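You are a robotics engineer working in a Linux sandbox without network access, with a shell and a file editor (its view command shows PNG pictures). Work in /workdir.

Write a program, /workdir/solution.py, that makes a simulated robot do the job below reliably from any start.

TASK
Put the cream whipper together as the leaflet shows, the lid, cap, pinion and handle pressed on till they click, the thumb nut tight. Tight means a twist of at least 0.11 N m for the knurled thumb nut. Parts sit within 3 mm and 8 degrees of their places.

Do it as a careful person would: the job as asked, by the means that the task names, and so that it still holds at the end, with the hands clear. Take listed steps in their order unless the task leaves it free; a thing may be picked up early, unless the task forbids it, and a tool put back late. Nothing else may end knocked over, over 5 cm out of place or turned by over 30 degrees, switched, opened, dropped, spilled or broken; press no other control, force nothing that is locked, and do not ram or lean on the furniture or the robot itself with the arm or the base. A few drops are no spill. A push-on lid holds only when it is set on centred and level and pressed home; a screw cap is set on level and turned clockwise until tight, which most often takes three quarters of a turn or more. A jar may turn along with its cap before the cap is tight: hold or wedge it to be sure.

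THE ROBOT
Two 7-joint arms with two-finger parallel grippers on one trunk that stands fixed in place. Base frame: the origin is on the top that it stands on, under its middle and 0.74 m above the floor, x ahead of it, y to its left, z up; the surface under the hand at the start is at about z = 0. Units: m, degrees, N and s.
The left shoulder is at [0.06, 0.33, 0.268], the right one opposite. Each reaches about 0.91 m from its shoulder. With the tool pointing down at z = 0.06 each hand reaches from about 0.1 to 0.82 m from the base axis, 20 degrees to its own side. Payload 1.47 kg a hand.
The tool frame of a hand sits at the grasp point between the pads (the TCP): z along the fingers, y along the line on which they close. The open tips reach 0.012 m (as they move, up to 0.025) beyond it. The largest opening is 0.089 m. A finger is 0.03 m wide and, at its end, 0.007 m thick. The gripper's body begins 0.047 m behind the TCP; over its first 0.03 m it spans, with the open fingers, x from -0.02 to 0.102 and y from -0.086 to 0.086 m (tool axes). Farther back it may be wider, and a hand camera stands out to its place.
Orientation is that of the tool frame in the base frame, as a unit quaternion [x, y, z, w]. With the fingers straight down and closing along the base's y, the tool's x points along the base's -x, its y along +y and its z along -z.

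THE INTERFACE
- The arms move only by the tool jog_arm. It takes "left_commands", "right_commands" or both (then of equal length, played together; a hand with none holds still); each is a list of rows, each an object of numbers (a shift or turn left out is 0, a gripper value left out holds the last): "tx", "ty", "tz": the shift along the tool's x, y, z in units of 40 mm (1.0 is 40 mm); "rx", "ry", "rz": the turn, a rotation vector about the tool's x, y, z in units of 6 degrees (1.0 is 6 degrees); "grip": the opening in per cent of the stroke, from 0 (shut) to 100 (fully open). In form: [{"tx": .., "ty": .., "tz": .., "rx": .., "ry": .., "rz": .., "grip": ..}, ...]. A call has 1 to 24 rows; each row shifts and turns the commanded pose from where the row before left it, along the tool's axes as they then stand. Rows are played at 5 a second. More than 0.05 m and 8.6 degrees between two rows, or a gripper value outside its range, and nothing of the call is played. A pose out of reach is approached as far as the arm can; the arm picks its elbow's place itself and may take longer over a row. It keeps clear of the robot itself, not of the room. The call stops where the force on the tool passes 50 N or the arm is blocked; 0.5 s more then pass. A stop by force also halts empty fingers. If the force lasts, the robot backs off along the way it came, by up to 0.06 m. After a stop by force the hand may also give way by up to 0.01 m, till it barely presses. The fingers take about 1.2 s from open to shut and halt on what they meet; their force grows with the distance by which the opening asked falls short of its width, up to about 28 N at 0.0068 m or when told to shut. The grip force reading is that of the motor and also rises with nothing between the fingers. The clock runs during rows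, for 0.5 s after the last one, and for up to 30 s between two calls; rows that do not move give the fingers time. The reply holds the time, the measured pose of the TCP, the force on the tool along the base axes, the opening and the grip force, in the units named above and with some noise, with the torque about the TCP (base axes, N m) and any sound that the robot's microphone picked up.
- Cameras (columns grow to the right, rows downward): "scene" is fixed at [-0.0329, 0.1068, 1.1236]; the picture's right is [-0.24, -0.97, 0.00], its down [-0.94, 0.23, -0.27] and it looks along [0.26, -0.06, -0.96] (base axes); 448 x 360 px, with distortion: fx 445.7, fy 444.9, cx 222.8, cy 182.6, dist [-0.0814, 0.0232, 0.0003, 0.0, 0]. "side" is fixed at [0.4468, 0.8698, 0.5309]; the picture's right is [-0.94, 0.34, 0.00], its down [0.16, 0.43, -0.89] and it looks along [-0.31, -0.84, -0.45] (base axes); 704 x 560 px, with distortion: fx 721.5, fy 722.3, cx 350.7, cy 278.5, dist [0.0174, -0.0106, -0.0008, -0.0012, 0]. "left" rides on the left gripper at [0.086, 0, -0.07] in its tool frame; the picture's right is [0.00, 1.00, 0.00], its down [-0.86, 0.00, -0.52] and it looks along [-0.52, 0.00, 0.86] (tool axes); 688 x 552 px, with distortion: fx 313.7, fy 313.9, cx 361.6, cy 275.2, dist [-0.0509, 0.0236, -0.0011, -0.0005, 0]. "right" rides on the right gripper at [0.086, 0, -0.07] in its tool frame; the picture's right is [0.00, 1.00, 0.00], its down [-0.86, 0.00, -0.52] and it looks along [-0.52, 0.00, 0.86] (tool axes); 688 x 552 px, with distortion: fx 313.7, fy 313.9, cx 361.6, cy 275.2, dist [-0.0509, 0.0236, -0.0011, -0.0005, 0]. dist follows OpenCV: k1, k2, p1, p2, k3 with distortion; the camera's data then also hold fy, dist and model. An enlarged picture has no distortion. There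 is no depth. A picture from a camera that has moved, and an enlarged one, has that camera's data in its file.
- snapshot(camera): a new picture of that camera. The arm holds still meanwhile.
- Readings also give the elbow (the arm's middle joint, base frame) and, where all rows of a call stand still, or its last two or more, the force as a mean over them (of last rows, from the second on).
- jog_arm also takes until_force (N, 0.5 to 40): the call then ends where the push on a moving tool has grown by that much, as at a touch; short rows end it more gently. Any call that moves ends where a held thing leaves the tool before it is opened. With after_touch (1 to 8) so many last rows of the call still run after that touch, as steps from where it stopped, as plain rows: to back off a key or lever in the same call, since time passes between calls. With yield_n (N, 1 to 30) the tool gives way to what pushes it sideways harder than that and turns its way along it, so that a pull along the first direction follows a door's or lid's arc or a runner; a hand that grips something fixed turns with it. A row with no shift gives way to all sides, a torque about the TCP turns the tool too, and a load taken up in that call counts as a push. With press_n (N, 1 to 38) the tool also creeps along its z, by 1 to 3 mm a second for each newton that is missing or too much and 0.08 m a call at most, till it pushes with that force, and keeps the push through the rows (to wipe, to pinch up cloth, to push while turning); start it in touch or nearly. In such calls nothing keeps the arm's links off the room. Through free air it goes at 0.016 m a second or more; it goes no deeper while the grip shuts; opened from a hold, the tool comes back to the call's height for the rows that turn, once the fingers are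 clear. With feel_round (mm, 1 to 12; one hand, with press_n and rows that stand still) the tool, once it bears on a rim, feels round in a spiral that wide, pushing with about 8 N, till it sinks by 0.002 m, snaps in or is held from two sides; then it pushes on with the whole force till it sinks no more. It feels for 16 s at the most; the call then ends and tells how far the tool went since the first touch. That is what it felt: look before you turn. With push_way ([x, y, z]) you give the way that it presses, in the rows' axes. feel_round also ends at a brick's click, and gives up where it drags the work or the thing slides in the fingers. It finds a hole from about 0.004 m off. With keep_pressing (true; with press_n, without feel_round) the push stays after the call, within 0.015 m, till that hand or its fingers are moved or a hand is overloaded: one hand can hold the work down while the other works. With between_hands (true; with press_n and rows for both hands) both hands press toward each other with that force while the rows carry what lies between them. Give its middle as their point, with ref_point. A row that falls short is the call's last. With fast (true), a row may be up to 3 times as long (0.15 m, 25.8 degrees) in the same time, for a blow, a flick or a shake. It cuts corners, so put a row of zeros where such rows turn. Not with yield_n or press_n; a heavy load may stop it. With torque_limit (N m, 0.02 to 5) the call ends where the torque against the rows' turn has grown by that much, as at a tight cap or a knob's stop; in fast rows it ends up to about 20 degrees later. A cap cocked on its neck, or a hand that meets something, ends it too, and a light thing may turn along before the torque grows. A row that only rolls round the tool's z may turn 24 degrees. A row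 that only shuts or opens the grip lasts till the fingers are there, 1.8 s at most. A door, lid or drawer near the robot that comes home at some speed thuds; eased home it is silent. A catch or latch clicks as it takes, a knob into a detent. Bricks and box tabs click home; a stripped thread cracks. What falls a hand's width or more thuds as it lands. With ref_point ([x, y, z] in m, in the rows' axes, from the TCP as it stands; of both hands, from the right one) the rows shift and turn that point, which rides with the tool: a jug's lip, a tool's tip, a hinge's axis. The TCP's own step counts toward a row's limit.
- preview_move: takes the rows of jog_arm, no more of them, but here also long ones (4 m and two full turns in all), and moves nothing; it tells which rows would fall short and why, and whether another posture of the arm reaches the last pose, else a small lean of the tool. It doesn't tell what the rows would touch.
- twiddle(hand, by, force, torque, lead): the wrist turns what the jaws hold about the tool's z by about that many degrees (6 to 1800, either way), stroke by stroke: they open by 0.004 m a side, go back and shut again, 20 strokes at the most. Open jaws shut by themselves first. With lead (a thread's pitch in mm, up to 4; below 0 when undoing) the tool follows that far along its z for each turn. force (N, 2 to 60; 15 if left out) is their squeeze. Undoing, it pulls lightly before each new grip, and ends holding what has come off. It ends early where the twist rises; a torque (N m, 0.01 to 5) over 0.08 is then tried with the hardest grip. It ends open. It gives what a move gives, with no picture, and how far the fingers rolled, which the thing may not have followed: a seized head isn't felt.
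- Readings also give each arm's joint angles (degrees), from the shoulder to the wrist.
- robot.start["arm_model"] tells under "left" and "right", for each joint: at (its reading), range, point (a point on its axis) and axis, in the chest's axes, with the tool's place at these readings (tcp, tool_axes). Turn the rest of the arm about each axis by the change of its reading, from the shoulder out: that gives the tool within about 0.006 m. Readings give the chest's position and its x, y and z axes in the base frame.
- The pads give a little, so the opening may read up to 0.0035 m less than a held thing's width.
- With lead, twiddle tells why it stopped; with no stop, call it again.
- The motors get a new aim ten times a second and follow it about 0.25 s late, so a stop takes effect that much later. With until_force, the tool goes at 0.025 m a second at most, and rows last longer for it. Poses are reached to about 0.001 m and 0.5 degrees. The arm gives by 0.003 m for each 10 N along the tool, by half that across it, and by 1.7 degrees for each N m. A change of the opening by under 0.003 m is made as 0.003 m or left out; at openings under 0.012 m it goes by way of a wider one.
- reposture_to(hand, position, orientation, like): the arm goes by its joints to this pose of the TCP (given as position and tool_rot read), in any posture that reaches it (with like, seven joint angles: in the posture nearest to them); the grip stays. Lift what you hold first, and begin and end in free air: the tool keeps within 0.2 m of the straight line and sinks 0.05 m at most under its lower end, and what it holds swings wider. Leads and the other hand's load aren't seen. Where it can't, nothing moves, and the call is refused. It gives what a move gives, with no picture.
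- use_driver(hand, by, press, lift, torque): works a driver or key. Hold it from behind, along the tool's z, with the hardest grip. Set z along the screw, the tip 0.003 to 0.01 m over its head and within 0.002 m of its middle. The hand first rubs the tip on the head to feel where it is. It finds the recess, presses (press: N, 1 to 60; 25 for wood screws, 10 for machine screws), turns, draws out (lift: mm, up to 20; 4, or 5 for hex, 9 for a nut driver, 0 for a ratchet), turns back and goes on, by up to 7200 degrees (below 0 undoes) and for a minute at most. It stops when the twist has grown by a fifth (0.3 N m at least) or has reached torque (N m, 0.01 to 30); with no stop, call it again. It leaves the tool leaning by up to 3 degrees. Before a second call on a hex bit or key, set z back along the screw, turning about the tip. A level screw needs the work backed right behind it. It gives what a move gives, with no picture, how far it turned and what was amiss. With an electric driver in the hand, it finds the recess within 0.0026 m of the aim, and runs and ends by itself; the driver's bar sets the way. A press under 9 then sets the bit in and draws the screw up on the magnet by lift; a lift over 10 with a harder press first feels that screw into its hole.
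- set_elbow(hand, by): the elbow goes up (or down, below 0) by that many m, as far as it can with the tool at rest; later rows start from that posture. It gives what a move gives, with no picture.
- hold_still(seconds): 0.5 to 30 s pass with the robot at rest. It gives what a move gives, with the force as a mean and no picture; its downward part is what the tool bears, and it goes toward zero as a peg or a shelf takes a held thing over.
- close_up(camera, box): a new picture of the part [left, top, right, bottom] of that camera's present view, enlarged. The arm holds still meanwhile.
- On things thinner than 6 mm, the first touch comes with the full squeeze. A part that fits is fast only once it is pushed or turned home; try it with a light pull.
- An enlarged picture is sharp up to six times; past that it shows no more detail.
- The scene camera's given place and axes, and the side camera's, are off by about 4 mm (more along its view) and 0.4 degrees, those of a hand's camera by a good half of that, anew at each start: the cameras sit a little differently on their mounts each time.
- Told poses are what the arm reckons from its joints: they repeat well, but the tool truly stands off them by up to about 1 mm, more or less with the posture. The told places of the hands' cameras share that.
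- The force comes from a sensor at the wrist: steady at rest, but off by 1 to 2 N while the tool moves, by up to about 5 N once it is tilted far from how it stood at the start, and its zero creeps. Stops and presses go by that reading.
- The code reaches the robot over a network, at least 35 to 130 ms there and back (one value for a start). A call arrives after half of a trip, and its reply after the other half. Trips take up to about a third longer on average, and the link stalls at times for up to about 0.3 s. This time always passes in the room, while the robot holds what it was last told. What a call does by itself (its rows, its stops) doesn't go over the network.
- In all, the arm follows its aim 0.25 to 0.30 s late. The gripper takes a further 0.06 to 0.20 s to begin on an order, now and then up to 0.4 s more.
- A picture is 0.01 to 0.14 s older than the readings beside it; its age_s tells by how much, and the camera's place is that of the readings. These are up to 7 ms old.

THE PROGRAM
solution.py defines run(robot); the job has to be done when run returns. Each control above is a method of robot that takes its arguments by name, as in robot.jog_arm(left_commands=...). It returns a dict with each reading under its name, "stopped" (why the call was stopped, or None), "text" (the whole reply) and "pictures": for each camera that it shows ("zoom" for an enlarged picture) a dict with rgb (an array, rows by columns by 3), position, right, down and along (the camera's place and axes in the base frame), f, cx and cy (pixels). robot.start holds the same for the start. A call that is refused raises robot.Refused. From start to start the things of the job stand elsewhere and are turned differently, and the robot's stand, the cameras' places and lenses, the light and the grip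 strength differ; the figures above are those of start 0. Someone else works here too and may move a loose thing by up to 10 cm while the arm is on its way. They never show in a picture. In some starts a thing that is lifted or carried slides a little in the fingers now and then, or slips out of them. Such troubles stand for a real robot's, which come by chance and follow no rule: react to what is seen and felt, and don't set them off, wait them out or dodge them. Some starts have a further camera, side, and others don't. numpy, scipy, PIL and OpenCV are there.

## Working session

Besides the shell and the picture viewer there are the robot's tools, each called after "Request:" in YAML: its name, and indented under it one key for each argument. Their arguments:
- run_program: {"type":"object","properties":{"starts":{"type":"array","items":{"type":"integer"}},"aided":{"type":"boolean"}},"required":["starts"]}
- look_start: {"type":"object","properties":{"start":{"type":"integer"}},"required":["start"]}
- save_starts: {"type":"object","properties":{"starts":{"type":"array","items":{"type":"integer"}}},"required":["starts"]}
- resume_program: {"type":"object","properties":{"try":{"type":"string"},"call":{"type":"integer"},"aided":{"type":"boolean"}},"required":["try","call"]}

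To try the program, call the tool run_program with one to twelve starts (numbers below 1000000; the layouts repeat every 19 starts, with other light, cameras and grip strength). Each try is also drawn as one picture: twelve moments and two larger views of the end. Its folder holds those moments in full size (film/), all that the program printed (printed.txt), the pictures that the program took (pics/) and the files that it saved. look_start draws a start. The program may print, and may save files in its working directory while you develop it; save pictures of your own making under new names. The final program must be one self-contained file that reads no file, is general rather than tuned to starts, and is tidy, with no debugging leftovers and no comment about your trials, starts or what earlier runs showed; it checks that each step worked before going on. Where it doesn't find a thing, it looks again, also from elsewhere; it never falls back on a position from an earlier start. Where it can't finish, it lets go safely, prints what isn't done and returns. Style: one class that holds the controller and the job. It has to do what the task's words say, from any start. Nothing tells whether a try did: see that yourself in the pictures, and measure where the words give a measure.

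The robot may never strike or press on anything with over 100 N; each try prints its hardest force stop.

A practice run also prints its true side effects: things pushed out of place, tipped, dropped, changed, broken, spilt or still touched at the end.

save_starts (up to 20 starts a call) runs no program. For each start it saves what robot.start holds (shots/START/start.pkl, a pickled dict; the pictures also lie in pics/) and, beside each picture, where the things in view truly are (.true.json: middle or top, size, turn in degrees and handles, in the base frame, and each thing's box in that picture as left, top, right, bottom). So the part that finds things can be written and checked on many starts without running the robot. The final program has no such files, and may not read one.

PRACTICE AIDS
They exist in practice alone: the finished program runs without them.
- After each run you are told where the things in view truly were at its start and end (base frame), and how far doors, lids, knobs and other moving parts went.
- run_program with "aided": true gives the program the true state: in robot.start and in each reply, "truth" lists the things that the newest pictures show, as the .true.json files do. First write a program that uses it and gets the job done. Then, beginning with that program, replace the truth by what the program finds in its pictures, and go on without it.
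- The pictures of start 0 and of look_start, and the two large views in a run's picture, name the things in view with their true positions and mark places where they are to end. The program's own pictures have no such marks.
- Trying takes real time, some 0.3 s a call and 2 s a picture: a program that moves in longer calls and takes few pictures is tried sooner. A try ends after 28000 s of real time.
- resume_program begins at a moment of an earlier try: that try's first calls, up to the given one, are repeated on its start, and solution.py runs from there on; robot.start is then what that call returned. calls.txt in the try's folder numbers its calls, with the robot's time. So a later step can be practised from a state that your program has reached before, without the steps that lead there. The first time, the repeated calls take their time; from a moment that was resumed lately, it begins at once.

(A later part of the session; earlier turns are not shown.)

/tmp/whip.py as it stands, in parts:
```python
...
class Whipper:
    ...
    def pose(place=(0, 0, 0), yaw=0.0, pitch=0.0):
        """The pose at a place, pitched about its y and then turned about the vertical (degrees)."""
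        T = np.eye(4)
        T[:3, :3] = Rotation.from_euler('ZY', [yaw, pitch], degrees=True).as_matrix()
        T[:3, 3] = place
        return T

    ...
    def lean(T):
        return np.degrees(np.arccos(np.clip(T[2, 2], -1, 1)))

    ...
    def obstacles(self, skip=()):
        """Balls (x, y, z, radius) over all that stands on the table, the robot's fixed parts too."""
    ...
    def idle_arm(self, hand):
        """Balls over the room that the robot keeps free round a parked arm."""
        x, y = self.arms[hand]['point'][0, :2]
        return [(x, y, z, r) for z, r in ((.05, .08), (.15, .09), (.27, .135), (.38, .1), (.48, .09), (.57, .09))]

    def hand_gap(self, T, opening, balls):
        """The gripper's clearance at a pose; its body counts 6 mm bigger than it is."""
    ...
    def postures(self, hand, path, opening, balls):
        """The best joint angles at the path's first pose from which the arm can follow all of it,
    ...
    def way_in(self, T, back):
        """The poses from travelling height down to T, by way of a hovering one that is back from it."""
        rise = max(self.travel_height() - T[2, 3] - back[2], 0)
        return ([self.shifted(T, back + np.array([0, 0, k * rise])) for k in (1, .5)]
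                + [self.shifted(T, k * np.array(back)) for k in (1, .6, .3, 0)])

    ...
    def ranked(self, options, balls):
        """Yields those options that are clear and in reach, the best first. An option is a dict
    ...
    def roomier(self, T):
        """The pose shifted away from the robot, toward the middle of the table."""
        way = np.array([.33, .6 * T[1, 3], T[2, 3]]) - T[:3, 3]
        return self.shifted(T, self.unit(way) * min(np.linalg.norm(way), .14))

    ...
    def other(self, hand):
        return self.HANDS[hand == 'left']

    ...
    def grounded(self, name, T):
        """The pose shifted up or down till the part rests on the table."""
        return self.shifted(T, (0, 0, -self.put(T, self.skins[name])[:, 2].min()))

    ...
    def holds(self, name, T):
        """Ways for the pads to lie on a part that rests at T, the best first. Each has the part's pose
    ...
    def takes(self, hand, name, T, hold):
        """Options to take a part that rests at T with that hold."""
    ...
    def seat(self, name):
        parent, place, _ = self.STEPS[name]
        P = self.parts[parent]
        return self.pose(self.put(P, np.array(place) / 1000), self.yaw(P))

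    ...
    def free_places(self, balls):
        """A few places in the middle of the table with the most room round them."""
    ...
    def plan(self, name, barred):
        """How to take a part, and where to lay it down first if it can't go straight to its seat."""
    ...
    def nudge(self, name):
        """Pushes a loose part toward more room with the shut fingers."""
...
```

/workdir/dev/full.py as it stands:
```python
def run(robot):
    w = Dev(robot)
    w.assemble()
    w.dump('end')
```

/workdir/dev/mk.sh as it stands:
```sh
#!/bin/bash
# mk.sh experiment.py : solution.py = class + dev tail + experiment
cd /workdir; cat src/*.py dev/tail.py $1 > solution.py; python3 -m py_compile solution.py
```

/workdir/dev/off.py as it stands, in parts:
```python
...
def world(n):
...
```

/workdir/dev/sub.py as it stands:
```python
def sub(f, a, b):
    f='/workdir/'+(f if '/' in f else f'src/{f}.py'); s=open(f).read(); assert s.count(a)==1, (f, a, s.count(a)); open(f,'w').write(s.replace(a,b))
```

```bash
cd /workdir && cat dev/tail.py dev/t_plan.py dev/off.py dev/sm.sh dev/lg.sh dev/sub.py dev/e14.py
```

```text
import json, time
np.set_printoptions(precision=2, suppress=True, linewidth=200)
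class Dev(Whipper):
    count = 0
    def keep(self, pic, tag='', **extra):
        self.count += 1
        name = 'k%03d_%s' % (self.count, tag)
        cv2.imwrite(name + '.png', pic['rgb'][..., ::-1])
        d = {k: v for k, v in {**pic, **extra}.items() if k != 'rgb' and isinstance(k, str)}
        json.dump(d, open(name + '.json', 'w'), default=lambda v: v.tolist())
        return name
    def from_truth(self):
        for t in self.robot.start['truth']:
            n = t['name'].split()[-1]
            if n in self.TURNED:
                self.parts[n] = self.pose([*t['centre'][:2], 0], t['yaw'])
                if t['tilt'] > 20:
                    self.parts[n] = self.pose(t['centre'], t['yaw'], t['tilt']) @ self.pose([0, 0, -self.height(n) / 2])
            elif n == 'leaflet':
                u, v = np.meshgrid(np.linspace(-.21, .21, 22), np.linspace(0, 1, 17))
                P = self.put(self.pose([*t['centre'][:2], 0], t['yaw']), np.c_[u.ravel(), (v.ravel() - .5) * .193, v.ravel() * .265])
                self.scenery['leaflet'] = np.c_[P, np.full(len(P), .014)]
    def note(self, tag, pic, things, share, colour=None):
        n, T = things[0]
        name = self.keep(pic, tag + '_' + n, things=things, share=share, others=self.in_view([n for n, _ in things]))
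        line = f'{name} s{100 * share:.0f} at {T[:3, 3] * 1000} lean {self.lean(T):.1f} yaw {self.yaw(T):.1f}'
        if tag == 'load':
            a, b = self.held[2], np.linalg.inv(pic['tool']) @ T
            line += f' own {b[:3, 3] * 1000} change {(b[:3, 3] - a[:3, 3]) * 1000} rot {np.degrees(Rotation.from_matrix(b[:3, :3] @ a[:3, :3].T).as_rotvec())}'
        for t in self.state.get('truth', []):
            if t['name'].split()[-1] == n and tag != 'identify':
                line += f' ERR {(self.middle(n, T) - t["centre"]) * 1000} tilt {t["tilt"]}'
        print(line)
    def tell(self, hand, tag=''):
        s = self.state
        print(' ', tag, hand[0], 't', s['t'], 'F', s[hand + '_wrist_force'], 'M', s[hand + '_ft_torque'], 'w', s[hand + '_grip_width'])
    def miss(self, name, goal, tag):
        hand = self.held[0]
        self.tell(hand, f'{tag} {name} miss {(self.where(name)[:3, 3] - goal[:3, 3]) * 1000} aim-off {(self.tool(hand) - self.aims[hand])[:3, 3] * 1000} tilt {180 - self.lean(self.tool(hand)):.0f}')
    calls = 0
    def call(self, control, **arguments):
        self.calls += 1
        try:
            reply = super().call(control, **arguments)
        except self.robot.Refused as e:
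            print('REFUSED', self.calls, control, np.round(self.state[arguments.get('hand', 'left') + '_joint angles']), {k: np.round(v, 3) if k in ('position', 'like', 'orientation') else v for k, v in arguments.items() if 'commands' not in k}, e)
            raise
        except self.Setback:
            print('   SLIP', self.calls, control, self.state['t'], 'at', self.tool(self.active)[:3, 3] * 1000, self.state.get('heard'))
            raise
        if control == 'reposture_to':
            q = np.array(reply[arguments['hand'] + '_joint angles'])
            if np.abs(q - arguments['like']).max() > 25 or q[5] < 0: print('   POSTURE', self.calls, arguments['hand'], q.round(), np.round(arguments['like']))
        seen = self.__dict__.setdefault('seen', {})
        for t in reply.get('truth') or []:
            n, c = t['name'].split()[-1], np.array(t['centre'])
            if n in seen and n != 'paddle' and np.linalg.norm(seen[n] - c) > .004 and n not in (self.placed, *(self.held or ())[1:2], *self.built[1:]):
                print('   TRUTH', n, seen[n] * 1000, '->', c * 1000, 'tilt', t['tilt'], 'call', self.calls)
            seen[n] = c
        extra = [l for l in reply['text'].split('\n') if l and not l.startswith(('head pan', 'left_', 'right_', 'chest', 't:', 'left joints', 'right joints'))]
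        extra = [l.split('; the commanded pose now')[0].replace('the force on the tool changed by as much as was asked', 'touch') for l in extra]
        if control == 'preview_move': extra = [l[:200] for l in extra if 'short' in l]
        if control not in ('snapshot', 'close_up') and (reply.get('stopped') or extra): print('   >', self.calls, control, self.state['t'], extra)
        return reply
    def dump(self, tag):
        import pickle
        pickle.dump({k: v for k, v in self.__dict__.items() if k not in ('robot', 'state', 'cells', 'skins')}, open(f'state_{tag}.pkl', 'wb'))
        print('== dump', tag, 'call', self.calls, 't', self.state['t'], 'cpu', round(time.process_time()))
def resumed(robot, path):
    import pickle
    w = Dev.__new__(Dev); w.__dict__.update(pickle.load(open('/workdir/runs/' + path + '.pkl', 'rb')))
    w.robot, w.state = robot, dict(robot.start)
    w.skins = {name: w.skin(name) for name in w.TURNED}
    w.cells = np.stack(np.meshgrid(np.arange(-.1, .75, w.CELL), np.arange(-.64, .68, w.CELL), [0]), -1)[:, :, 0]
    return w
import sys
sys.stdout = open('log.txt', 'w', buffering=1)
from off import *
import time,sys
from multiprocessing import Pool
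def one(n):
    w=world(n); w.built=['jar']; out=[f'layout {n}']
    for name in w.STEPS:
        t0=time.time()
        if name=='dasher' and n==1: w.parts[name]=w.pose((.172,.247,0))
        if name in('pinion','handle') and len(sys.argv)>2: w.parts[name]=w.pose(w.middle(name,w.parts[name])*[1,1,0],float(sys.argv[2])*(n+1))@w.resting(name,(0,0,0),w.RESTS[name][0])
        line=''
        try:
            for k in range(3):
                way,P=w.plan(name,[])
                if not way: raise w.Setback('x')
                own=way['hold']['own']; tool=w.parts[name]@np.linalg.inv(own)
                line+=f" {way['hand'][0]}{180-w.lean(tool):.0f}"
                if P is None: break
                line+=f'>({P[0,3]:.2f},{P[1,3]:.2f},L{w.lean(P):.0f})'; w.parts[name]=P
            balls=w.obstacles([name])
            o=next(w.ranked(w.seatings(way['hand'],name,own),balls))
            line+=f"/{180-w.lean(o['tool']):.0f}"+(f" s{o['short']*1e3:.1f}" if o['short'] else '')
            w.parts[name]=w.seat(name)@w.pose(yaw=o['turn'])
        except w.Setback as e:
            line+=' FAIL'; w.parts[name]=w.seat(name)
        w.built.append(name)
        out.append(f'{name[:3]}{line} {time.time()-t0:.0f}s')
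    print(' | '.join(out),flush=True)
Pool(2).map(one,eval(sys.argv[1]),1)
# offline access to the class
import sys,glob,json,pickle,numpy as np,cv2
sys.path.insert(0,'/workdir/dev')
import vis
from scipy.spatial.transform import Rotation
np.set_printoptions(precision=2,suppress=True,linewidth=200)
ns={}
src=''.join(open(f).read() for f in sorted(glob.glob('/workdir/src/*.py')))
open('/tmp/whip.py','w').write(src)
exec(compile(src,'/tmp/whip.py','exec'),ns)
Whipper=ns['Whipper']
W=Whipper.__new__(Whipper)
def load(n):
    p=vis.load(n)
    for k in ('eye','tool'):
        if k in p: p[k]=np.array(p[k])
    if 'eye' not in p:
        T=np.eye(4);T[:3,:3]=Rotation.from_matrix(np.c_[p['right'],p['down'],p['along']]).as_matrix();T[:3,3]=p['position'];p['eye']=T
    return p
def overlay(pic,things,others=(),scale=1,crop=False,text=''):
    im=cv2.resize(pic['rgb'][...,::-1].copy(),None,fx=scale,fy=scale,interpolation=cv2.INTER_CUBIC)
    P,t=W.outline(pic,things,others)
    if len(P):
        q,n=W.in_picture(pic,P,t); o,c=W.edge_offsets(pic,q,n,3)
        for a,oo,cc in zip(q,o,c):
            col=(0,255,0) if cc>.5 and abs(oo)<2 else (255,0,255)
            cv2.circle(im,tuple(np.round(((a+.5)*scale-.5)*16).astype(int)),14,col,-1,cv2.LINE_AA,4)
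        if crop:
            a=np.maximum((q.min(0)-20)*scale,0).astype(int);b=((q.max(0)+20)*scale).astype(int); im=im[a[1]:b[1],a[0]:b[0]].copy()
    im=cv2.rotate(im,cv2.ROTATE_180)
    cv2.putText(im,text,(3,14),0,.45,(0,255,255),1)
    return im
def truth(s):
    T={}
    for f in glob.glob(f'/workdir/shots/{s%19}/pics/*.true.json'):
        for t in json.load(open(f))['things']: T[t['name'].split()[-1]]=t
    return T
class Fake:
    Refused=Exception
    def __init__(s,n): s.start=pickle.load(open(f'/workdir/shots/{n}/start.pkl','rb'))
def world(n):
    w=Whipper(Fake(n))
    for k,t in truth(n).items():
        if k in w.TURNED and k not in ('bowl',):
            w.parts[k]=w.pose([*t['centre'][:2],0],t['yaw'])
            if t['tilt']>20: w.parts[k]=w.pose(t['centre'],t['yaw'],t['tilt'])@w.pose([0,0,-w.height(k)/2])
        elif k=='leaflet':
            u, v = np.meshgrid(np.linspace(-.21, .21, 22), np.linspace(0, 1, 17))
            P = w.put(w.pose([*t['centre'][:2], 0], t['yaw']), np.c_[u.ravel(), (v.ravel() - .5) * .193, v.ravel() * .265])
            w.scenery['leaflet'] = np.c_[P, np.full(len(P), .014)]
    return w
def state(path):
    w=Whipper.__new__(Whipper); w.__dict__.update(pickle.load(open('/workdir/runs/'+path+'.pkl','rb')))
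    w.skins={n:w.skin(n) for n in w.TURNED}
    w.cells=np.stack(np.meshgrid(np.arange(-.1,.75,w.CELL),np.arange(-.64,.68,w.CELL),[0]),-1)[:,:,0]
    return w
#!/bin/bash
# sm.sh prefix : one summary per try
for d in /workdir/runs/$1*; do echo -n "${d##*/}: "; grep -E "^(Setback|== dump|Not done|The whip|REFUSED|Traceback)" $d/log.txt | sed -E 's/^== dump end call ([0-9]+) t ([0-9]+).*cpu/END \1 \2s cpu/; s/^== dump (...).*/\1/; s/^REFUSED.*/REF/; s/Setback: the /!/; s/ in the fingers//' | uniq -c | sed -E 's/^ *1 //; s/^ *([0-9]+) /\1x/' | tr "\n" " " | cut -c1-${2:-420}; done
#!/bin/bash
# lg.sh run from to [n] : part of a log, shortened
sed -n "/== dump $2/,/== dump $3/p" /workdir/runs/$1/log.txt | sed -E 's/ +/ /g; s/\[ /[/g; s/ aim-off \[[^]]*\]//; s/ M \[[^]]*\]//; s/^ > [0-9]+ jog_arm [0-9.]+ ..stopped in row [0-9]+ .[a-z]+ hand.: touch..$//; s/, .orientation.: array\([^)]*\)//' | grep -v '^$' | head -${4:-40} | cut -c1-${5:-200}
def sub(f, a, b):
    f='/workdir/'+(f if '/' in f else f'src/{f}.py'); s=open(f).read(); assert s.count(a)==1, (f, a, s.count(a)); open(f,'w').write(s.replace(a,b))
def run(robot):
    w = resumed(robot, '025_start54/state_pinion')
    s = w.state
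    for h in w.HANDS: print(h, s[h + '_position'], s[h + '_tool_rot'], s[h + '_joint angles'], w.yaw(w.tool(h)), w.lean(w.tool(h))); w.aims[h] = w.tool(h)
    print(w.arms['left']['range'])
    def go(q, like=True):
        T = w.chain('left', np.array([q], float))[2][0]
        try:
            r = w.call('reposture_to', hand='left', position=T[:3, 3].tolist(), orientation=Rotation.from_matrix(T[:3, :3]).as_quat().tolist(), **({'like': list(map(float, q))} if like else {}))
            print('ok', q, w.state['left_joint angles'], w.state['t'])
            return True
        except robot.Refused:
            return False
    q0 = np.array(s['left_joint angles']); q1 = np.array([23.38, -15.03, -0.58, 129.68, 3.85, 74.62, 21.47])
    P = w.chain('left', np.linspace(q0, q1, 11))[2]
    print(P[:, :3, 3])
    print(w.arm_gap('left', np.linspace(q0, q1, 11), .02, w.obstacles()) * 1000)
    go(q1) or go(q1, False) or go([-75.0, -5, 0, 105, 0, 85, 0]) or go((q0 + q1) / 2) or go(q0 + .1 * (q1 - q0))
    print(w.state['left_joint angles'])
    go(q1)
```

```bash
cd /workdir && . dev/env && cat > dev/t_nudge.py <<'E'
from off import *
import time
for n,name,before in ((1,'wheel',6),(16,'pinion',4)):
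    w=world(n); w.built=['jar']
    for k in list(w.STEPS)[:before]:
        w.parts[k]=w.seat(k); w.built.append(k)
    def approach(options,balls=None):
        t0=time.time()
        print(len(options))
        for o,_ in zip(w.ranked(options,w.obstacles()),range(3)):
            print(n,name,o['hand'],o['ahead'],o['tool'][:3,3],'tilt',180-w.lean(o['tool']),'cost',o['cost'],o['joints'],time.time()-t0)
    w.approach=approach
    t0=time.time(); w.nudge(name); print(time.time()-t0)
    print({k:(T[:2,3]*1000).round() for k,T in w.parts.items()})
    if name=='wheel':
        w.FACINGS=dict(w.FACINGS,wheel=(0,180,15,-15,165,-165,30,-30,150,-150))
        t0=time.time(); way,P=w.plan(name,[]); print(way and (way['hand'],way['cost'],180-w.lean(w.parts[name]@np.linalg.inv(way['hold']['own']))),P,time.time()-t0)
E
python3 dev/t_nudge.py
```

```text
116
1 wheel right [ 0.17 -0.98  0.  ] [0.13 0.04 0.03] tilt 24.99999999999997 cost -1.842311038565172 [  68.44   -8.45   -2.12  124.98   20.72   78.69 -130.46] 0.3108067512512207
1 wheel right [ 0.17 -0.98  0.  ] [0.12 0.04 0.03] tilt 24.99999999999997 cost -1.832335441493242 [  69.44   -9.31   -2.16  125.91   20.96   78.3  -129.65] 0.3113250732421875
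1 wheel left [ 0.17 -0.98  0.  ] [0.13 0.04 0.03] tilt 24.99999999999997 cost -1.7653370296441135 [  60.93  -28.05   -1.81  143.12   23.24   75.44 -118.62] 0.3146178722381592
0.9516170024871826
{'jar': array([296.,  96.]), 'dasher': array([296.,  96.]), 'ring': array([296.,  96.]), 'spacer': array([270., 134.]), 'wheel': array([123., -14.]), 'lid': array([296.,  96.]), 'cap': array([332., 107.]), 'pinion': array([296.,  96.]), 'nut': array([454.,   9.]), 'handle': array([97., 80.])}
('left', np.float64(3.449644727412026), np.float64(30.0)) [[ 0.   -1.    0.    0.22]
 [ 1.    0.    0.   -0.12]
 [ 0.    0.    1.    0.  ]
 [ 0.    0.    0.    1.  ]] 5.031283855438232
306
16 pinion right [-0.77  0.64  0.  ] [0.21 0.15 0.03] tilt 20.00000000000003 cost -2.7241347111068706 [69.32 21.58 -0.24 85.67  6.51 91.74 18.2 ] 1.679987907409668
16 pinion right [-0.17  0.98  0.  ] [0.21 0.13 0.03] tilt 20.0 cost -2.6322893981960354 [ 66.15  11.2   -1.49 101.32  16.76  79.84  49.89] 1.789494276046753
16 pinion right [-0.5   0.87  0.  ] [0.21 0.14 0.03] tilt 20.00000000000003 cost -2.4143389157666477 [67.36 16.28 -0.72 93.68 12.01 86.41 34.17] 2.093899965286255
4.133256912231445
{'jar': array([135.,  48.]), 'dasher': array([135.,  48.]), 'ring': array([135.,  48.]), 'spacer': array([397., -46.]), 'wheel': array([ 118., -161.]), 'lid': array([135.,  48.]), 'cap': array([112.,  17.]), 'pinion': array([183., 171.]), 'nut': array([ 358., -343.]), 'handle': array([249.,  52.])}
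```

Request:
look_start:
  start: 16

```text
t: 0.0
left_position: [0.3506, 0.1746, 0.3332]
left_tool_rot: [-0.001, 1.0, 0.0, 0.0]
left_wrist_force: [0.0, 0.0, 0.0]
left_ft_torque: [0.0, 0.0, 0.0]
left_grip_width: 0.0888
left_finger_force: 0.1
left_joint angles: [61.9, -32.8, -24.8, 126.4, -13.3, 84.1, -137.9]
left_elbow: [0.0232, 0.4449, 0.5401]
right_position: [0.4188, -0.1973, 0.315]
right_tool_rot: [0.0, 1.0, 0.001, 0.0]
right_wrist_force: [0.0, 0.0, 0.0]
right_ft_torque: [0.0, 0.0, 0.0]
right_grip_width: 0.0888
right_finger_force: 0.1
right_joint angles: [81.1, -31.2, -47.5, 120.7, -22.6, 82.1, -138.7]
right_elbow: [0.0799, -0.4559, 0.537]
chest position: [-0.0001, -0.0001, 0.2679]
chest axes: [[1.0, 0.0004, 0.0], [-0.0004, 1.0, 0.0], [0.0, 0.0, 1.0]]
pictures: runs/028_start16/pics/000_scene.png, runs/028_start16/pics/000_right.png, runs/028_start16/pics/000_left.png, runs/028_start16/pics/000_side.png
```

View /workdir/runs/028_start16/pics/000_side.png

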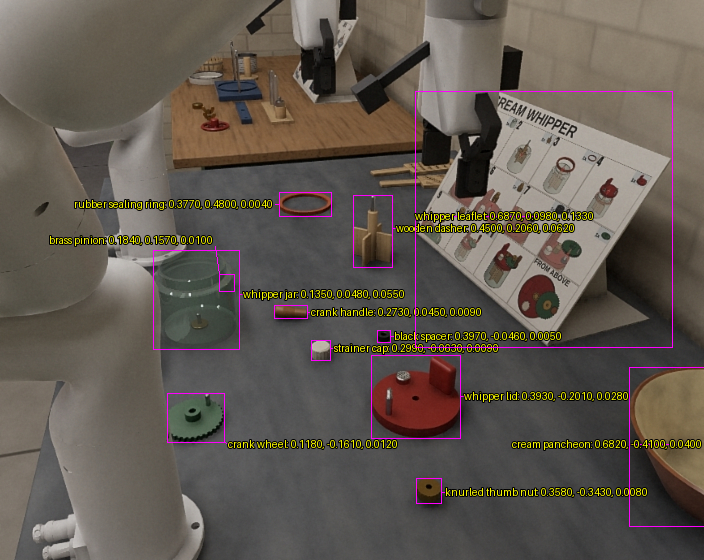

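```bash
cd /workdir && . dev/env && cat > /tmp/a.py <<'E'
from off import *
import time
n,name,before=16,'pinion',4
w=world(n); w.built=['jar']
for k in list(w.STEPS)[:before]:
    w.parts[k]=w.seat(k); w.built.append(k)
T=w.grounded(name,w.parts[name]); balls=w.obstacles([name])
for hold in w.holds(name,T):
    for hand in w.HANDS:
        for o in w.takes(hand,name,T,hold):
            path=w.way_in(o['tool'],o['back'])
            b=np.vstack([balls,w.idle_arm(w.other(hand))])
            gap=min(w.hand_gap(P,o['opening'],b) for P in path)
            f=w.postures(hand,path,o['opening'],b) if gap>0 else None
            print(hand, 'own lean %.0f'%w.lean(hold['own']),'x',o['tool'][:3,0],'gap %.1f'%(gap*1e3),f)
print(w.free_places(balls))
E
python3 /tmp/a.py | grep -v "gap -" 
```

```text
left own lean 80 x [-0.05  0.98 -0.17] gap 10.8 None
left own lean 70 x [-0.05  0.94 -0.34] gap 20.0 None
left own lean 60 x [ 0.05 -0.86  0.5 ] gap 11.6 None
left own lean 50 x [ 0.04 -0.76  0.64] gap 10.3 None
left own lean 40 x [ 0.03 -0.64  0.77] gap 6.2 None
left own lean 35 x [ 0.03 -0.57  0.82] gap 5.9 None
left own lean 30 x [ 0.03 -0.5   0.87] gap 5.9 None
[array([0.38, 0.18, 0.  ]), array([ 0.46, -0.2 ,  0.  ]), array([0.28, 0.22, 0.  ]), array([ 0.3 , -0.18,  0.  ])]
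```

```bash
cd /workdir && . dev/env && cat >> /tmp/a.py <<'E'
print()
for hold in w.holds(name,T):
    for hand in w.HANDS:
        for o in w.takes(hand,name,T,hold):
            path=w.way_in(o['tool'],o['back'])
            gap=min(w.hand_gap(P,o['opening'],balls) for P in path)
            idle=[round(1e3*w.hand_gap(P,o['opening'],np.array(w.idle_arm(w.other(hand))))) for P in path]
            if gap>-.006: print('X',hand, 'own lean %.0f'%w.lean(hold['own']),'x',o['tool'][:3,0],'gap %.1f'%(gap*1e3),idle,w.postures(hand,path,o['opening'],balls),w.postures(hand,path[2:],o['opening'],balls))
E
python3 /tmp/a.py | grep "^X"; dev/lg.sh 027_start54 pinion spacer 40 220
```

```text
X left own lean 90 x [-0.05  1.    0.  ] gap -4.5 [20, 20, 20, 20, 20, 20] (array([ 16.92, -63.18,  26.65, 155.77,  23.68,  85.17, 120.57]), np.float64(2.5601518486449324)) (array([ 18.73, -51.6 ,  48.55, 174.78,  45.69,  55.16, 116.52]), np.float64(2.5601518486449324))
X right own lean 90 x [-0.05  1.    0.  ] gap -4.5 [-18, -19, 12, 19, 19, 19] (array([ 75.63,   5.41,   0.  , 108.98,   0.  ,  65.61, -17.36]), np.float64(0.02449177695723544)) (array([ 75.63,  17.67,   0.  , 120.87,   0.  ,  41.47, -17.36]), np.float64(0.02449177695723544))
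X left own lean 80 x [-0.05  0.98 -0.17] gap 10.8 [20, 20, 20, 20, 20, 20] None None
X right own lean 80 x [-0.05  0.98 -0.17] gap 10.8 [-31, -28, -23, -23, -23, -23] (array([ 76.96,  15.72,   0.37,  94.06,  -2.83,  79.88, -14.93]), np.float64(0.02425360449920163)) (array([ 76.93,  25.62,   0.2 , 107.03,  -3.35,  57.03, -13.81]), np.float64(0.02425360449920163))
X left own lean 70 x [-0.05  0.94 -0.34] gap 20.0 [20, 20, 20, 20, 20, 20] None None
X right own lean 70 x [-0.05  0.94 -0.34] gap 20.0 [-39, -41, -56, -56, -56, -55] (array([ 78.53,  27.14,   0.26,  77.34,  -4.95,  94.95, -13.79]), np.float64(0.03746182321993047)) (array([ 78.31,  34.92,   0.21,  91.88,  -5.27,  72.69, -12.05]), np.float64(0.03746182321993047))
X left own lean 60 x [ 0.05 -0.86  0.5 ] gap 11.6 [20, 20, 20, 20, 20, 20] None None
X right own lean 60 x [ 0.05 -0.86  0.5 ] gap 11.6 [-39, -62, -68, -68, -68, -65] (array([ 87.98,  43.11, -15.23,  54.05,   1.1 , 112.54, 161.26]), np.float64(0.6777541130814648)) (array([ 89.55,  47.92, -14.99,  73.03,   2.91,  89.17, 162.72]), np.float64(0.6777541130814648))
X left own lean 50 x [ 0.04 -0.76  0.64] gap 10.3 [20, 20, 20, 20, 20, 20] None None
X right own lean 50 x [ 0.04 -0.76  0.64] gap 10.3 [-59, -72, -68, -68, -68, -65] None (array([ 80.21,  65.2 ,   1.7 ,  43.61,  -9.52, 110.46, 168.34]), np.float64(1.2537075739160968))
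X left own lean 40 x [ 0.03 -0.64  0.77] gap 6.2 [20, 20, 20, 20, 20, 20] None None
X right own lean 40 x [ 0.03 -0.64  0.77] gap 6.2 [-73, -73, -59, -59, -59, -59] None None
X left own lean 35 x [ 0.03 -0.57  0.82] gap 5.9 [20, 20, 20, 20, 20, 15] None None
X right own lean 35 x [ 0.03 -0.57  0.82] gap 5.9 [-78, -74, -45, -45, -45, -45] None None
X left own lean 30 x [ 0.03 -0.5   0.87] gap 5.9 [20, 20, 20, 20, 14, 7] None None
X right own lean 30 x [ 0.03 -0.5   0.87] gap 5.9 [-79, -75, -34, -29, -27, -27] None None
== dump pinion call 233 t 321.6 cpu 54
k081_measure_pinion s73 at [183.02 170.38 9.75] lean 90.0 yaw -87.0 ERR [-0.25 -0.6 -0.26] tilt 90
 gripped pinion off [0.26 -0.31 -0.3 ] tilt 10 l t 353.6 F [0.4, 0.3, 0.4] w 0.0194
k082_load_pinion s62 at [182.13 176.61 49.87] lean 90.4 yaw -87.4 own [18.54 -1.07 16.85] change [2.34 -1.07 -0.05] rot [-0.36 0.57 0. ] ERR [-1.15 0.62 -0.22] tilt 90
 carry 0 False [0.07 0.07 0.07 0.07 0.07 0.07 0.07 0.07 0.07]
k083_load_pinion s66 at [390.98 177.88 49.11] lean 89.5 yaw -179.4 own [17.11 -1.13 18.41] change [-1.43 -0.06 1.56] rot [-0.27 -0.47 0. ] ERR [-1.02 -1.15 -1.77] tilt 90
 laid pinion short 0.0000 lean 90 tilt 10 l t 366.8 F [0.3, 0.1, 2.1] w 0.0194
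 TRUTH pinion [379. 179. 10.] -> [379. 175. 10.] tilt 90 call 256
 TRUTH pinion [379. 175. 10.] -> [379. 187. 10.] tilt 90 call 257
k084_measure_pinion s66 at [393.01 185.5 9.52] lean 90.0 yaw -179.9 ERR [0.01 -1.53 -0.48] tilt 90
 TRUTH paddle [682. 630. 5.] -> [682. 540. 5.] tilt 0 call 261
k085_measure_pinion s59 at [393.36 186.07 9.52] lean 90.0 yaw 179.9 ERR [0.36 -0.92 -0.49] tilt 90
 gripped pinion off [-0.55 0.29 -0.6 ] tilt 20 r t 400.5 F [0.1, 0.5, 0.8] w 0.0187
k086_load_pinion s73 at [383.81 186.14 46.79] lean 90.3 yaw 179.8 own [-16.93 0.02 29.5 ] change [-0.63 0.02 1.34] rot [0.12 -0.32 0. ] ERR [0.81 0.13 -0.27] tilt 90
 carry 0 False [0.07 0.08 0.08 0.08 0.08 0.08 0.08 0.08 0.07]
k087_load_pinion s79 at [382.91 177.17 42.27] lean 13.8 yaw 179.3 own [-16.73 0.03 29.44] change [0.21 0.01 -0.06] rot [0. 0.31 0. ] ERR [0.59 -0.44 -1.13] tilt 14
 laid pinion short 0.0000 lean 14 tilt 56 r t 411.5 F [-0.2, -0.1, 0.8] w 0.0187
 TRUTH pinion [380. 180. 16.] -> [382. 177. 14.] tilt 0 call 282
k088_measure_pinion s41 at [382.65 177.1 -0.11] lean 0.0 yaw 179.3 ERR [0.65 0.1 -0.11] tilt 0
Setback: the pinion has not stayed where it was put.
spot pinion [0.38 0.18 0. ] 0.99 ['handle', 'pinion', 'nut']
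k089_identify_pinion s24 at [373.74 167.69 9.24] lean 90.0 yaw 46.9
k090_identify_pinion s58 at [382.73 176.25 -0.11] lean 0.0 yaw 45.0
k091_identify_pinion s43 at [385.49 174.07 27.58] lean 180.0 yaw -45.0
k092_identify_handle s22 at [393.9 140.6 7.68] lean 86.0 yaw 105.1
k093_identify_handle s49 at [380.65 172.72 -0.52] lean 0.0 yaw 45.0
k094_identify_nut s38 at [383.47 175.38 -0.11] lean 0.0 yaw 45.0
k095_identify_nut s23 at [376. 175.75 12.62] lean 90.0 yaw -3.1
k096_identify_nut s45 at [383.54 175.44 15.15] lean 180.0 yaw -45.0
 -> pinion 0.51
k097_measure_pinion s64 at [383.59 176.44 -0.2 ] lean 0.0 yaw 45.0 ERR [1.59 -0.55 -0.2 ] tilt 0
 gripped pinion off [0.35 -0.29 -0.06] tilt 10 r t 443.9 F [-0.1, 0.4, 0.1] w 0.0194
k098_load_pinion s74 at [382.35 171.54 38.97] lean 0.3 yaw 45.0 own [-3.93 0.03 29.82] change [-0.59 0.03 0.56] rot [-0.19 0.18 -0. ] ERR [1.27 -0.43 -1.03] tilt 0
 carry 0 False [0.07 0.07 0.07 0.07 0.07 0.07 0.13 0.16 0.2 0.2 0.2 0.2 0.2 ]
k099_load_pinion s74 at [134.79 41.53 181.99] lean 0.5 yaw -175.1 own [-3.89 -0.11 29.87] change [0.04 -0.14 0.04] rot [0.35 0.09 0. ] ERR [0.78 -0.36 -1.01] tilt 0
k100_whipper_lid s84 at [135.44 42.95 102.17] lean 0.0 yaw 25.0 ERR [0.43 -0.05 -0.43] tilt 0
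k101_load_pinion s75 at [135.1 41.89 145.77] lean 0.4 yaw -175.1 own [-3.87 -0.12 29.7 ] change [0.03 -0. -0.17] rot [0.01 -0.26 -0. ] ERR [1.01 -0.12 -1.23] tilt 1
k102_pin_lid s75 at [135.53 43.1 102.19] lean 0.0 yaw 25.0 ERR [0.52 0.1 -0.41] tilt 0
 pin moved [0.09 0.15 0.01]
 lined up pinion miss [0.1 -0.06 18.99] tilt 10 r t 457.4 F [0.1, 0.4, -0.5] w 0.0194
```

```bash
cd /workdir && . dev/env && python3 - <<'E'
from sub import sub
sub('a_head',"'wheel': (0, 180, 10, -10, 170, -170)}","'wheel': (0, 180, 15, -15, 165, -165, 30, -30, 150, -150)}")
sub('g_grasp',"(0, 10, -10, 20, -20, 30, 40, 50, 55, 60)):","(0, 5, -5, 10, -10, 20, -20, 30, 40, 50, 55, 60)):")
sub('h_handle',"""        options = []
        for bearing in range(0, 360, 20):
            ahead, aside""","""        outward = self.roomier(self.pose(middle))[:3, 3] - middle
        options = []
        for bearing in range(0, 360, 20):
            ahead, aside""")
sub('h_handle',"- 60 * min(rooms[-1], .08)","- 60 * min(rooms[-1], .08) - 25 * ahead @ outward")
E
time python3 dev/t_plan.py "range(19)" | cut -c1-330
```

```text
layout 1 | das l10/10 6s | rin l0/0 s14.0 4s | lid l0/0 1s | cap l0/0 1s | pin r20>(0.32,-0.12,L0) l10/10 6s | spa r0/0 3s | whe l30>(0.22,-0.12,L0) l0/0 7s | nut l0/0 1s | han r0>(0.24,-0.12,L86) r60/26 8s
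layout 0 | das l5/5 4s | rin l10>(0.30,0.34,L0) r0/0 s14.0 18s | lid r0/0 1s | cap l0/0 2s | pin l10>(0.31,-0.18,L90) l20>(0.30,-0.18,L0) l10/10 15s | spa r20/20 6s | whe l0/0 0s | nut r0/0 1s | han r50>(0.24,-0.10,L86) l20>(0.22,-0.10,L0) l0/0 13s
layout 2 | das l10/10 3s | rin l0/0 s14.0 4s | lid l0/0 1s | cap l5/5 1s | pin l60>(0.40,-0.22,L0) l10/10 5s | spa l0/0 4s | whe r20>(0.24,-0.02,L0) l0/0 5s | nut l5/5 2s | han r20>(0.26,0.00,L86) l30>(0.24,0.00,L0) l0/0 11s
layout 3 | das r0/0 2s | rin l0/0 s14.0 2s | lid l0/0 1s | cap r0/0 1s | pin r20>(0.36,-0.20,L0) r10/10 7s | spa l0/0 3s | whe r0/0 0s | nut r0/0 2s | han l20>(0.40,-0.06,L86) l40>(0.38,-0.06,L0) l0/0 13s
layout 4 | das l0/0 2s | rin l0/0 s14.0 2s | lid l0/0 1s | cap l10/10 3s | pin r5>(0.37,-0.10,L90) l20>(0.36,-0.10,L0) r10/10 15s | spa r0/0 3s | whe l0/0 0s | nut l0/0 1s | han l5>(0.26,-0.06,L86) l20>(0.24,-0.06,L0) l0/0 12s
layout 5 | das r0/0 2s | rin l0/0 s14.0 2s | lid l0/0 1s | cap r0/0 1s | pin r5>(0.39,-0.26,L90) l20>(0.38,-0.26,L0) r10/10 14s | spa l0/0 4s | whe r20/20 6s | nut l0/0 1s | han r10>(0.26,-0.04,L86) l30>(0.24,-0.04,L0) l0/0 12s
layout 6 | das l0/0 2s | rin l0/0 s14.0 4s | lid l0/0 1s | cap l20/20 6s | pin l55>(0.38,0.32,L0) l10/10 4s | spa r0/0 3s | whe r10/10 4s | nut l0/0 1s | han r20>(0.22,0.10,L0) r0/0 4s
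layout 7 | das r0/0 2s | rin l0/0 s14.0 3s | lid r0/0 1s | cap l0/0 2s | pin l20>(0.32,-0.08,L0) l10/10 7s | spa r0/0 3s | whe r0/0 0s | nut l0/0 1s | han l60/26 1s
layout 8 | das l0/0 2s | rin l0/0 s14.0 2s | lid l0/0 1s | cap r0/0 2s | pin l55>(0.44,-0.14,L0) l10/10 5s | spa r0/0 2s | whe r0/0 0s | nut l0/0 1s | han r0>(0.48,-0.18,L86) l40>(0.46,-0.18,L0) l0/0 11s
layout 9 | das l10/10 6s | rin r0/0 s14.0 2s | lid l0/0 1s | cap r0/0 1s | pin r20>(0.21,0.14,L90) l60>(0.20,0.14,L0) r10/10 14s | spa l0/0 2s | whe r10/10 3s | nut r0/0 1s | han l10>(0.22,0.14,L86) l40>(0.20,0.14,L0) r0/0 10s
layout 10 | das r0/0 2s | rin l0/0 s14.0 4s | lid r0/0 1s | cap l0/0 2s | pin r20>(0.22,0.12,L0) r10/10 7s | spa r10/10 7s | whe r20/20 4s | nut l0/0 1s | han l40>(0.38,0.10,L0) r0/0 4s
layout 11 | das r0/0 2s | rin r0/0 s14.0 3s | lid l0/0 0s | cap l0/0 2s | pin r20>(0.28,0.24,L0) r10/10 5s | spa r0/0 3s | whe r0/0 0s | nut l0/0 2s | han r60/26 0s
layout 12 | das r0/0 2s | rin l0/0 s14.0 3s | lid r0/0 0s | cap l0/0 2s | pin r20>(0.20,0.14,L0) r10/10 5s | spa l0/0 3s | whe r5/5 2s | nut r0/0 1s | han l40>(0.20,-0.14,L0) l0/0 3s
layout 13 | das l0/0 2s | rin l0/0 s14.0 4s | lid r0/0 0s | cap l0/0 2s | pin r20>(0.40,-0.16,L0) l10/10 5s | spa l0/0 3s | whe r0/0 0s | nut r0/0 1s | han r40>(0.34,0.06,L0) r0/0 4s
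layout 14 | das l0/0 1s | rin r0/0 s14.0 4s | lid l0/0 1s | cap r0/0 1s | pin l55>(0.24,-0.18,L0) l10/10 5s | spa l0/0 3s | whe r0/0 0s | nut r0/0 1s | han l60/26 1s
layout 15 | das r0/0 1s | rin r0/0 s14.0 3s | lid l0/0 1s | cap l0/0 1s | pin r20>(0.34,0.24,L0) r10/10 5s | spa r0/0 3s | whe r20/20 5s | nut r0/0 2s | han l20>(0.20,0.14,L0) r0/0 4s
layout 17 | das r0/0 3s | rin l0/0 s14.0 3s | lid l0/0 1s | cap r5/5 4s | pin l20>(0.26,-0.12,L0) r10/10 5s | spa r0/0 3s | whe r0/0 0s | nut l40>(0.26,-0.12,L0) l0/0 6s | han l60/26 1s
layout 18 | das r0/0 1s | rin l0/0 s14.0 4s | lid l0/0 1s | cap r0/0 1s | pin l20>(0.40,-0.14,L0) r10/10 5s | spa l0/0 3s | whe r20/20 4s | nut l0/0 1s | han l60/26 1s
layout 16 | das r0/0 2s | rin l0/0 s14.0 2s | lid l0/0 0s | cap l0/0 2s | pin FAIL 61s | spa r0/0 3s | whe r10/10 3s | nut r0/0 1s | han r60/26 1s
real	5m11.827s
user	9m55.448s
sys	0m1.872s
```

```bash
cd /workdir && . dev/env && python3 /tmp/a.py | grep "^X" | head -8; python3 - <<'E'
from off import *
w=world(16)
print(w.arms['left']['range'], w.arms['left']['point'])
E
```

```text
X left own lean 90 x [-0.05  1.    0.  ] gap -4.5 [20, 20, 20, 20, 20, 20] (array([ 16.92, -63.18,  26.65, 155.77,  23.68,  85.17, 120.57]), np.float64(2.5601518486449324)) (array([ 18.73, -51.6 ,  48.55, 174.78,  45.69,  55.16, 116.52]), np.float64(2.5601518486449324))
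X right own lean 90 x [-0.05  1.    0.  ] gap -4.5 [-18, -19, 12, 19, 19, 19] (array([ 75.63,   5.41,   0.  , 108.98,   0.  ,  65.61, -17.36]), np.float64(0.02449177695723544)) (array([ 75.63,  17.67,   0.  , 120.87,   0.  ,  41.47, -17.36]), np.float64(0.02449177695723544))
X left own lean 85 x [-0.05  0.99 -0.09] gap 2.4 [20, 20, 20, 20, 20, 20] None None
X right own lean 85 x [-0.05  0.99 -0.09] gap 2.4 [-25, -25, -2, -2, -2, -2] (array([ 76.19,  10.31,   0.29, 101.88,  -1.54,  72.62, -15.99]), np.float64(0.014372518462968173)) (array([ 76.22,  21.29,   0.14, 114.26,  -1.95,  49.26, -15.31]), np.float64(0.014372518462968173))
X left own lean 80 x [-0.05  0.98 -0.17] gap 10.8 [20, 20, 20, 20, 20, 20] None None
X right own lean 80 x [-0.05  0.98 -0.17] gap 10.8 [-31, -28, -23, -23, -23, -23] (array([ 76.96,  15.72,   0.37,  94.06,  -2.83,  79.88, -14.93]), np.float64(0.02425360449920163)) (array([ 76.93,  25.62,   0.2 , 107.03,  -3.35,  57.03, -13.81]), np.float64(0.02425360449920163))
X left own lean 70 x [-0.05  0.94 -0.34] gap 20.0 [20, 20, 20, 20, 20, 20] None None
X right own lean 70 x [-0.05  0.94 -0.34] gap 20.0 [-39, -41, -56, -56, -56, -55] (array([ 78.53,  27.14,   0.26,  77.34,  -4.95,  94.95, -13.79]), np.float64(0.03746182321993047)) (array([ 78.31,  34.92,   0.21,  91.88,  -5.27,  72.69, -12.05]), np.float64(0.03746182321993047))
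[[-175.  175.]
 [-116.  118.]
 [-175.  175.]
 [  -3.  181.]
 [-175.  175.]
 [ -95.  178.]
 [-175.  175.]] [[ 0.06  0.33  0.27]
 [ 0.06  0.33  0.27]
 [-0.01  0.47  0.51]
 [ 0.02  0.45  0.54]
 [ 0.29  0.23  0.58]
 [ 0.29  0.23  0.58]
 [ 0.35  0.17  0.48]]
```

```bash
cd /workdir && . dev/env && sed -i 's/^    if name==.wheel.:/    if 0:/; s/range(3)):/range(6)):/' dev/t_nudge.py && python3 dev/t_nudge.py | cut -c1-200
```

```text
116
1 wheel left [0.77 0.64 0.  ] [ 0.1  -0.06  0.03] tilt 20.00000000000003 cost -3.9654915275391076 [ 79.6   -1.11  -0.89 115.29   9.5   83.62  26.17] 0.2148456573486328
1 wheel left [0.77 0.64 0.  ] [ 0.09 -0.05  0.03] tilt 20.00000000000003 cost -3.882440943611267 [ 80.14  -2.44  -0.93 116.79   9.63  83.36  26.6 ] 0.21522021293640137
1 wheel left [0.77 0.64 0.  ] [ 0.1  -0.06  0.03] tilt 45.0 cost -3.282762995237386 [  38.21   23.4    42.07   95.89    7.75  105.26 -147.23] 0.37337231636047363
1 wheel left [0.77 0.64 0.  ] [ 0.1  -0.07  0.03] tilt 45.0 cost -3.1093440513160227 [  38.6    25.09   41.97   93.8     6.88  105.93 -146.77] 0.4427204132080078
1 wheel right [0.77 0.64 0.  ] [ 0.1  -0.06  0.03] tilt 20.00000000000003 cost -2.859140593439394 [ 63.96 -52.09   3.81 159.4   23.07  65.16 108.12] 0.44307827949523926
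1 wheel left [0.77 0.64 0.  ] [ 0.09 -0.05  0.03] tilt 45.0 cost -2.7541818824896813 [  37.86   21.71   42.15   97.92    8.63  104.63 -147.7 ] 0.46450161933898926
0.9079601764678955
{'jar': array([296.,  96.]), 'dasher': array([296.,  96.]), 'ring': array([296.,  96.]), 'spacer': array([270., 134.]), 'wheel': array([123., -14.]), 'lid': array([296.,  96.]), 'cap': array([332., 10
306
16 pinion left [ 0.77 -0.64  0.  ] [0.18 0.2  0.03] tilt 45.0 cost -2.779504609986231 [   2.19  -48.24   -3.33  159.78   31.09   98.88 -133.02] 1.3185408115386963
16 pinion left [ 0.77 -0.64  0.  ] [0.17 0.19 0.03] tilt 45.0 cost -2.7511524449787896 [   4.43  -49.84   -3.88  160.73   31.65   98.3  -131.01] 1.3189730644226074
16 pinion left [ 0.77 -0.64  0.  ] [0.17 0.18 0.03] tilt 45.0 cost -1.9518896383327158 [   6.93  -51.45   -4.58  161.68   32.14   97.56 -128.83] 1.5557200908660889
16 pinion left [ 0.5  -0.87  0.  ] [0.19 0.2  0.03] tilt 45.0 cost -1.5788350519967178 [   9.98  -33.1    -1.62  150.06   25.89   99.7  -145.25] 1.6831090450286865
16 pinion left [ 0.5  -0.87  0.  ] [0.18 0.19 0.03] tilt 45.0 cost -1.5010786765777424 [  11.05  -34.61   -1.69  151.14   26.47   99.65 -144.18] 1.6834378242492676
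16 pinion left [ 0.5  -0.87  0.  ] [0.18 0.19 0.03] tilt 20.0 cost -1.3734458935053877 [ 30.61 -54.52  -3.37 156.81  14.29  88.3   57.15] 1.7203729152679443
3.6322882175445557
{'jar': array([135.,  48.]), 'dasher': array([135.,  48.]), 'ring': array([135.,  48.]), 'spacer': array([397., -46.]), 'wheel': array([ 118., -161.]), 'lid': array([135.,  48.]), 'cap': array([112., 
```

```bash
cd /workdir && . dev/env && cat dev/slips.py; grep -h "SLIP" runs/027_*/log.txt | cut -c1-150; python3 dev/slips.py 'runs/02[457]_*' | cut -c1-200 | head -50; dev/mk.sh dev/full.py
```

```text
import re,sys,glob
for d in sorted(glob.glob(sys.argv[1])):
    try: L=open(d+'/log.txt').read().split('\n')
    except FileNotFoundError: continue
    grips=sum('gripped' in l for l in L)
    out=[]
    for i,l in enumerate(L):
        m=re.match(r'Setback: the (\w+) has slipped',l)
        if not m: continue
        n=m[1]; g=[j for j in range(i) if 'gripped '+n in L[j]][-1]
        t0=float(re.search(r' t ([\d.]+)',L[g])[1])
        ev=[x for x in L[g:i] if x.startswith('   >')]
        last=ev[-1].split() if ev else ['']*4
        at=[re.search(r'at \[([^\]]*)\]',x)[1].split() for x in L[:g] if re.match(r'k\d+_measure_'+n,x)][-1]
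        aft=[x for x in L[i:i+200] if re.match(r'k\d+_measure_'+n,x)]
        a=re.search(r'at \[([^\]]*)\] lean ([\d.]+)',aft[0]) if aft else None
        out.append(f"  {n} +{float(last[3])-t0 if ev else -1:.1f}s {last[2]} {' '.join(last[4:])[:60]} from {[round(float(v)) for v in at[:2]]} to {[round(float(v)) for v in a[1].split()[:2]] if a else None} lean {a[2] if a else ''}")
    slides=sum(1 for l in L if '_load_' in l and (m:=re.search(r'change \[([^\]]*)\]',l)) and max(abs(float(v)) for v in m[1].split())>3.5)
    print(d.split('/')[-1],'grips',grips,'slides',slides); print(*out,sep='\n',end='\n' if out else '')
024_start38 grips 18 slides 18
024_start39 grips 9 slides 2
024_start40 grips 14 slides 0
  ring +-1.0s   from [268, 520] to [185, 169] lean 0.1
  ring +-1.0s   from [185, 169] to [187, 170] lean 0.1
024_start41 grips 13 slides 5
024_start42 grips 2 slides 0
024_start43 grips 2 slides 2
025_start44 grips 8 slides 0
025_start45 grips 16 slides 1
  ring +-1.0s   from [439, 368] to [444, 370] lean 0.0
025_start46 grips 1 slides 0
  dasher +-1.0s   from [398, 198] to None lean 
025_start47 grips 8 slides 0
025_start48 grips 16 slides 2
  pinion +-1.0s   from [437, 184] to [312, 45] lean 90.0
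  wheel +-1.0s   from [318, 140] to [323, 101] lean 0.0
  wheel +-1.0s   from [323, 101] to [322, 102] lean 0.0
  handle +-1.0s   from [468, 19] to [207, 93] lean 85.9
025_start49 grips 2 slides 0
  ring +5.3s jog_arm ['head pan, tilt: [4.7, 66.4]'] from [228, 321] to None lean 
025_start50 grips 8 slides 0
  lid +-1.0s   from [437, -470] to [438, -483] lean 0.0
025_start51 grips 11 slides 7
025_start52 grips 10 slides 0
  nut +-1.0s   from [145, 42] to [190, 144] lean 0.0
025_start53 grips 10 slides 0
025_start54 grips 5 slides 0
025_start55 grips 17 slides 1
  ring +2.7s jog_arm ['head pan, tilt: [2.8, 64.8]'] from [350, 447] to [375, 447] lean 0.0
  ring +1.0s jog_arm ['head pan, tilt: [2.8, 64.8]'] from [375, 447] to [383, 446] lean 0.0
  cap +5.1s jog_arm ['head pan, tilt: [2.8, 64.8]'] from [241, -423] to [305, -396] lean 90.0
  nut +2.6s jog_arm ['head pan, tilt: [2.8, 64.8]'] from [85, -37] to [88, -116] lean 0.0
027_start44 grips 10 slides 0
027_start45 grips 9 slides 1
  nut +-1.0s   from [229, -217] to [215, -145] lean 0.0
027_start46 grips 3 slides 0
  dasher +-1.0s   from [398, 198] to [357, 125] lean 0.1
  ring +-1.0s   from [449, 383] to None lean 
027_start49 grips 11 slides 0
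027_start51 grips 5 slides 1
  pinion +-1.0s   from [324, 84] to None lean 
027_start54 grips 13 slides 0
```

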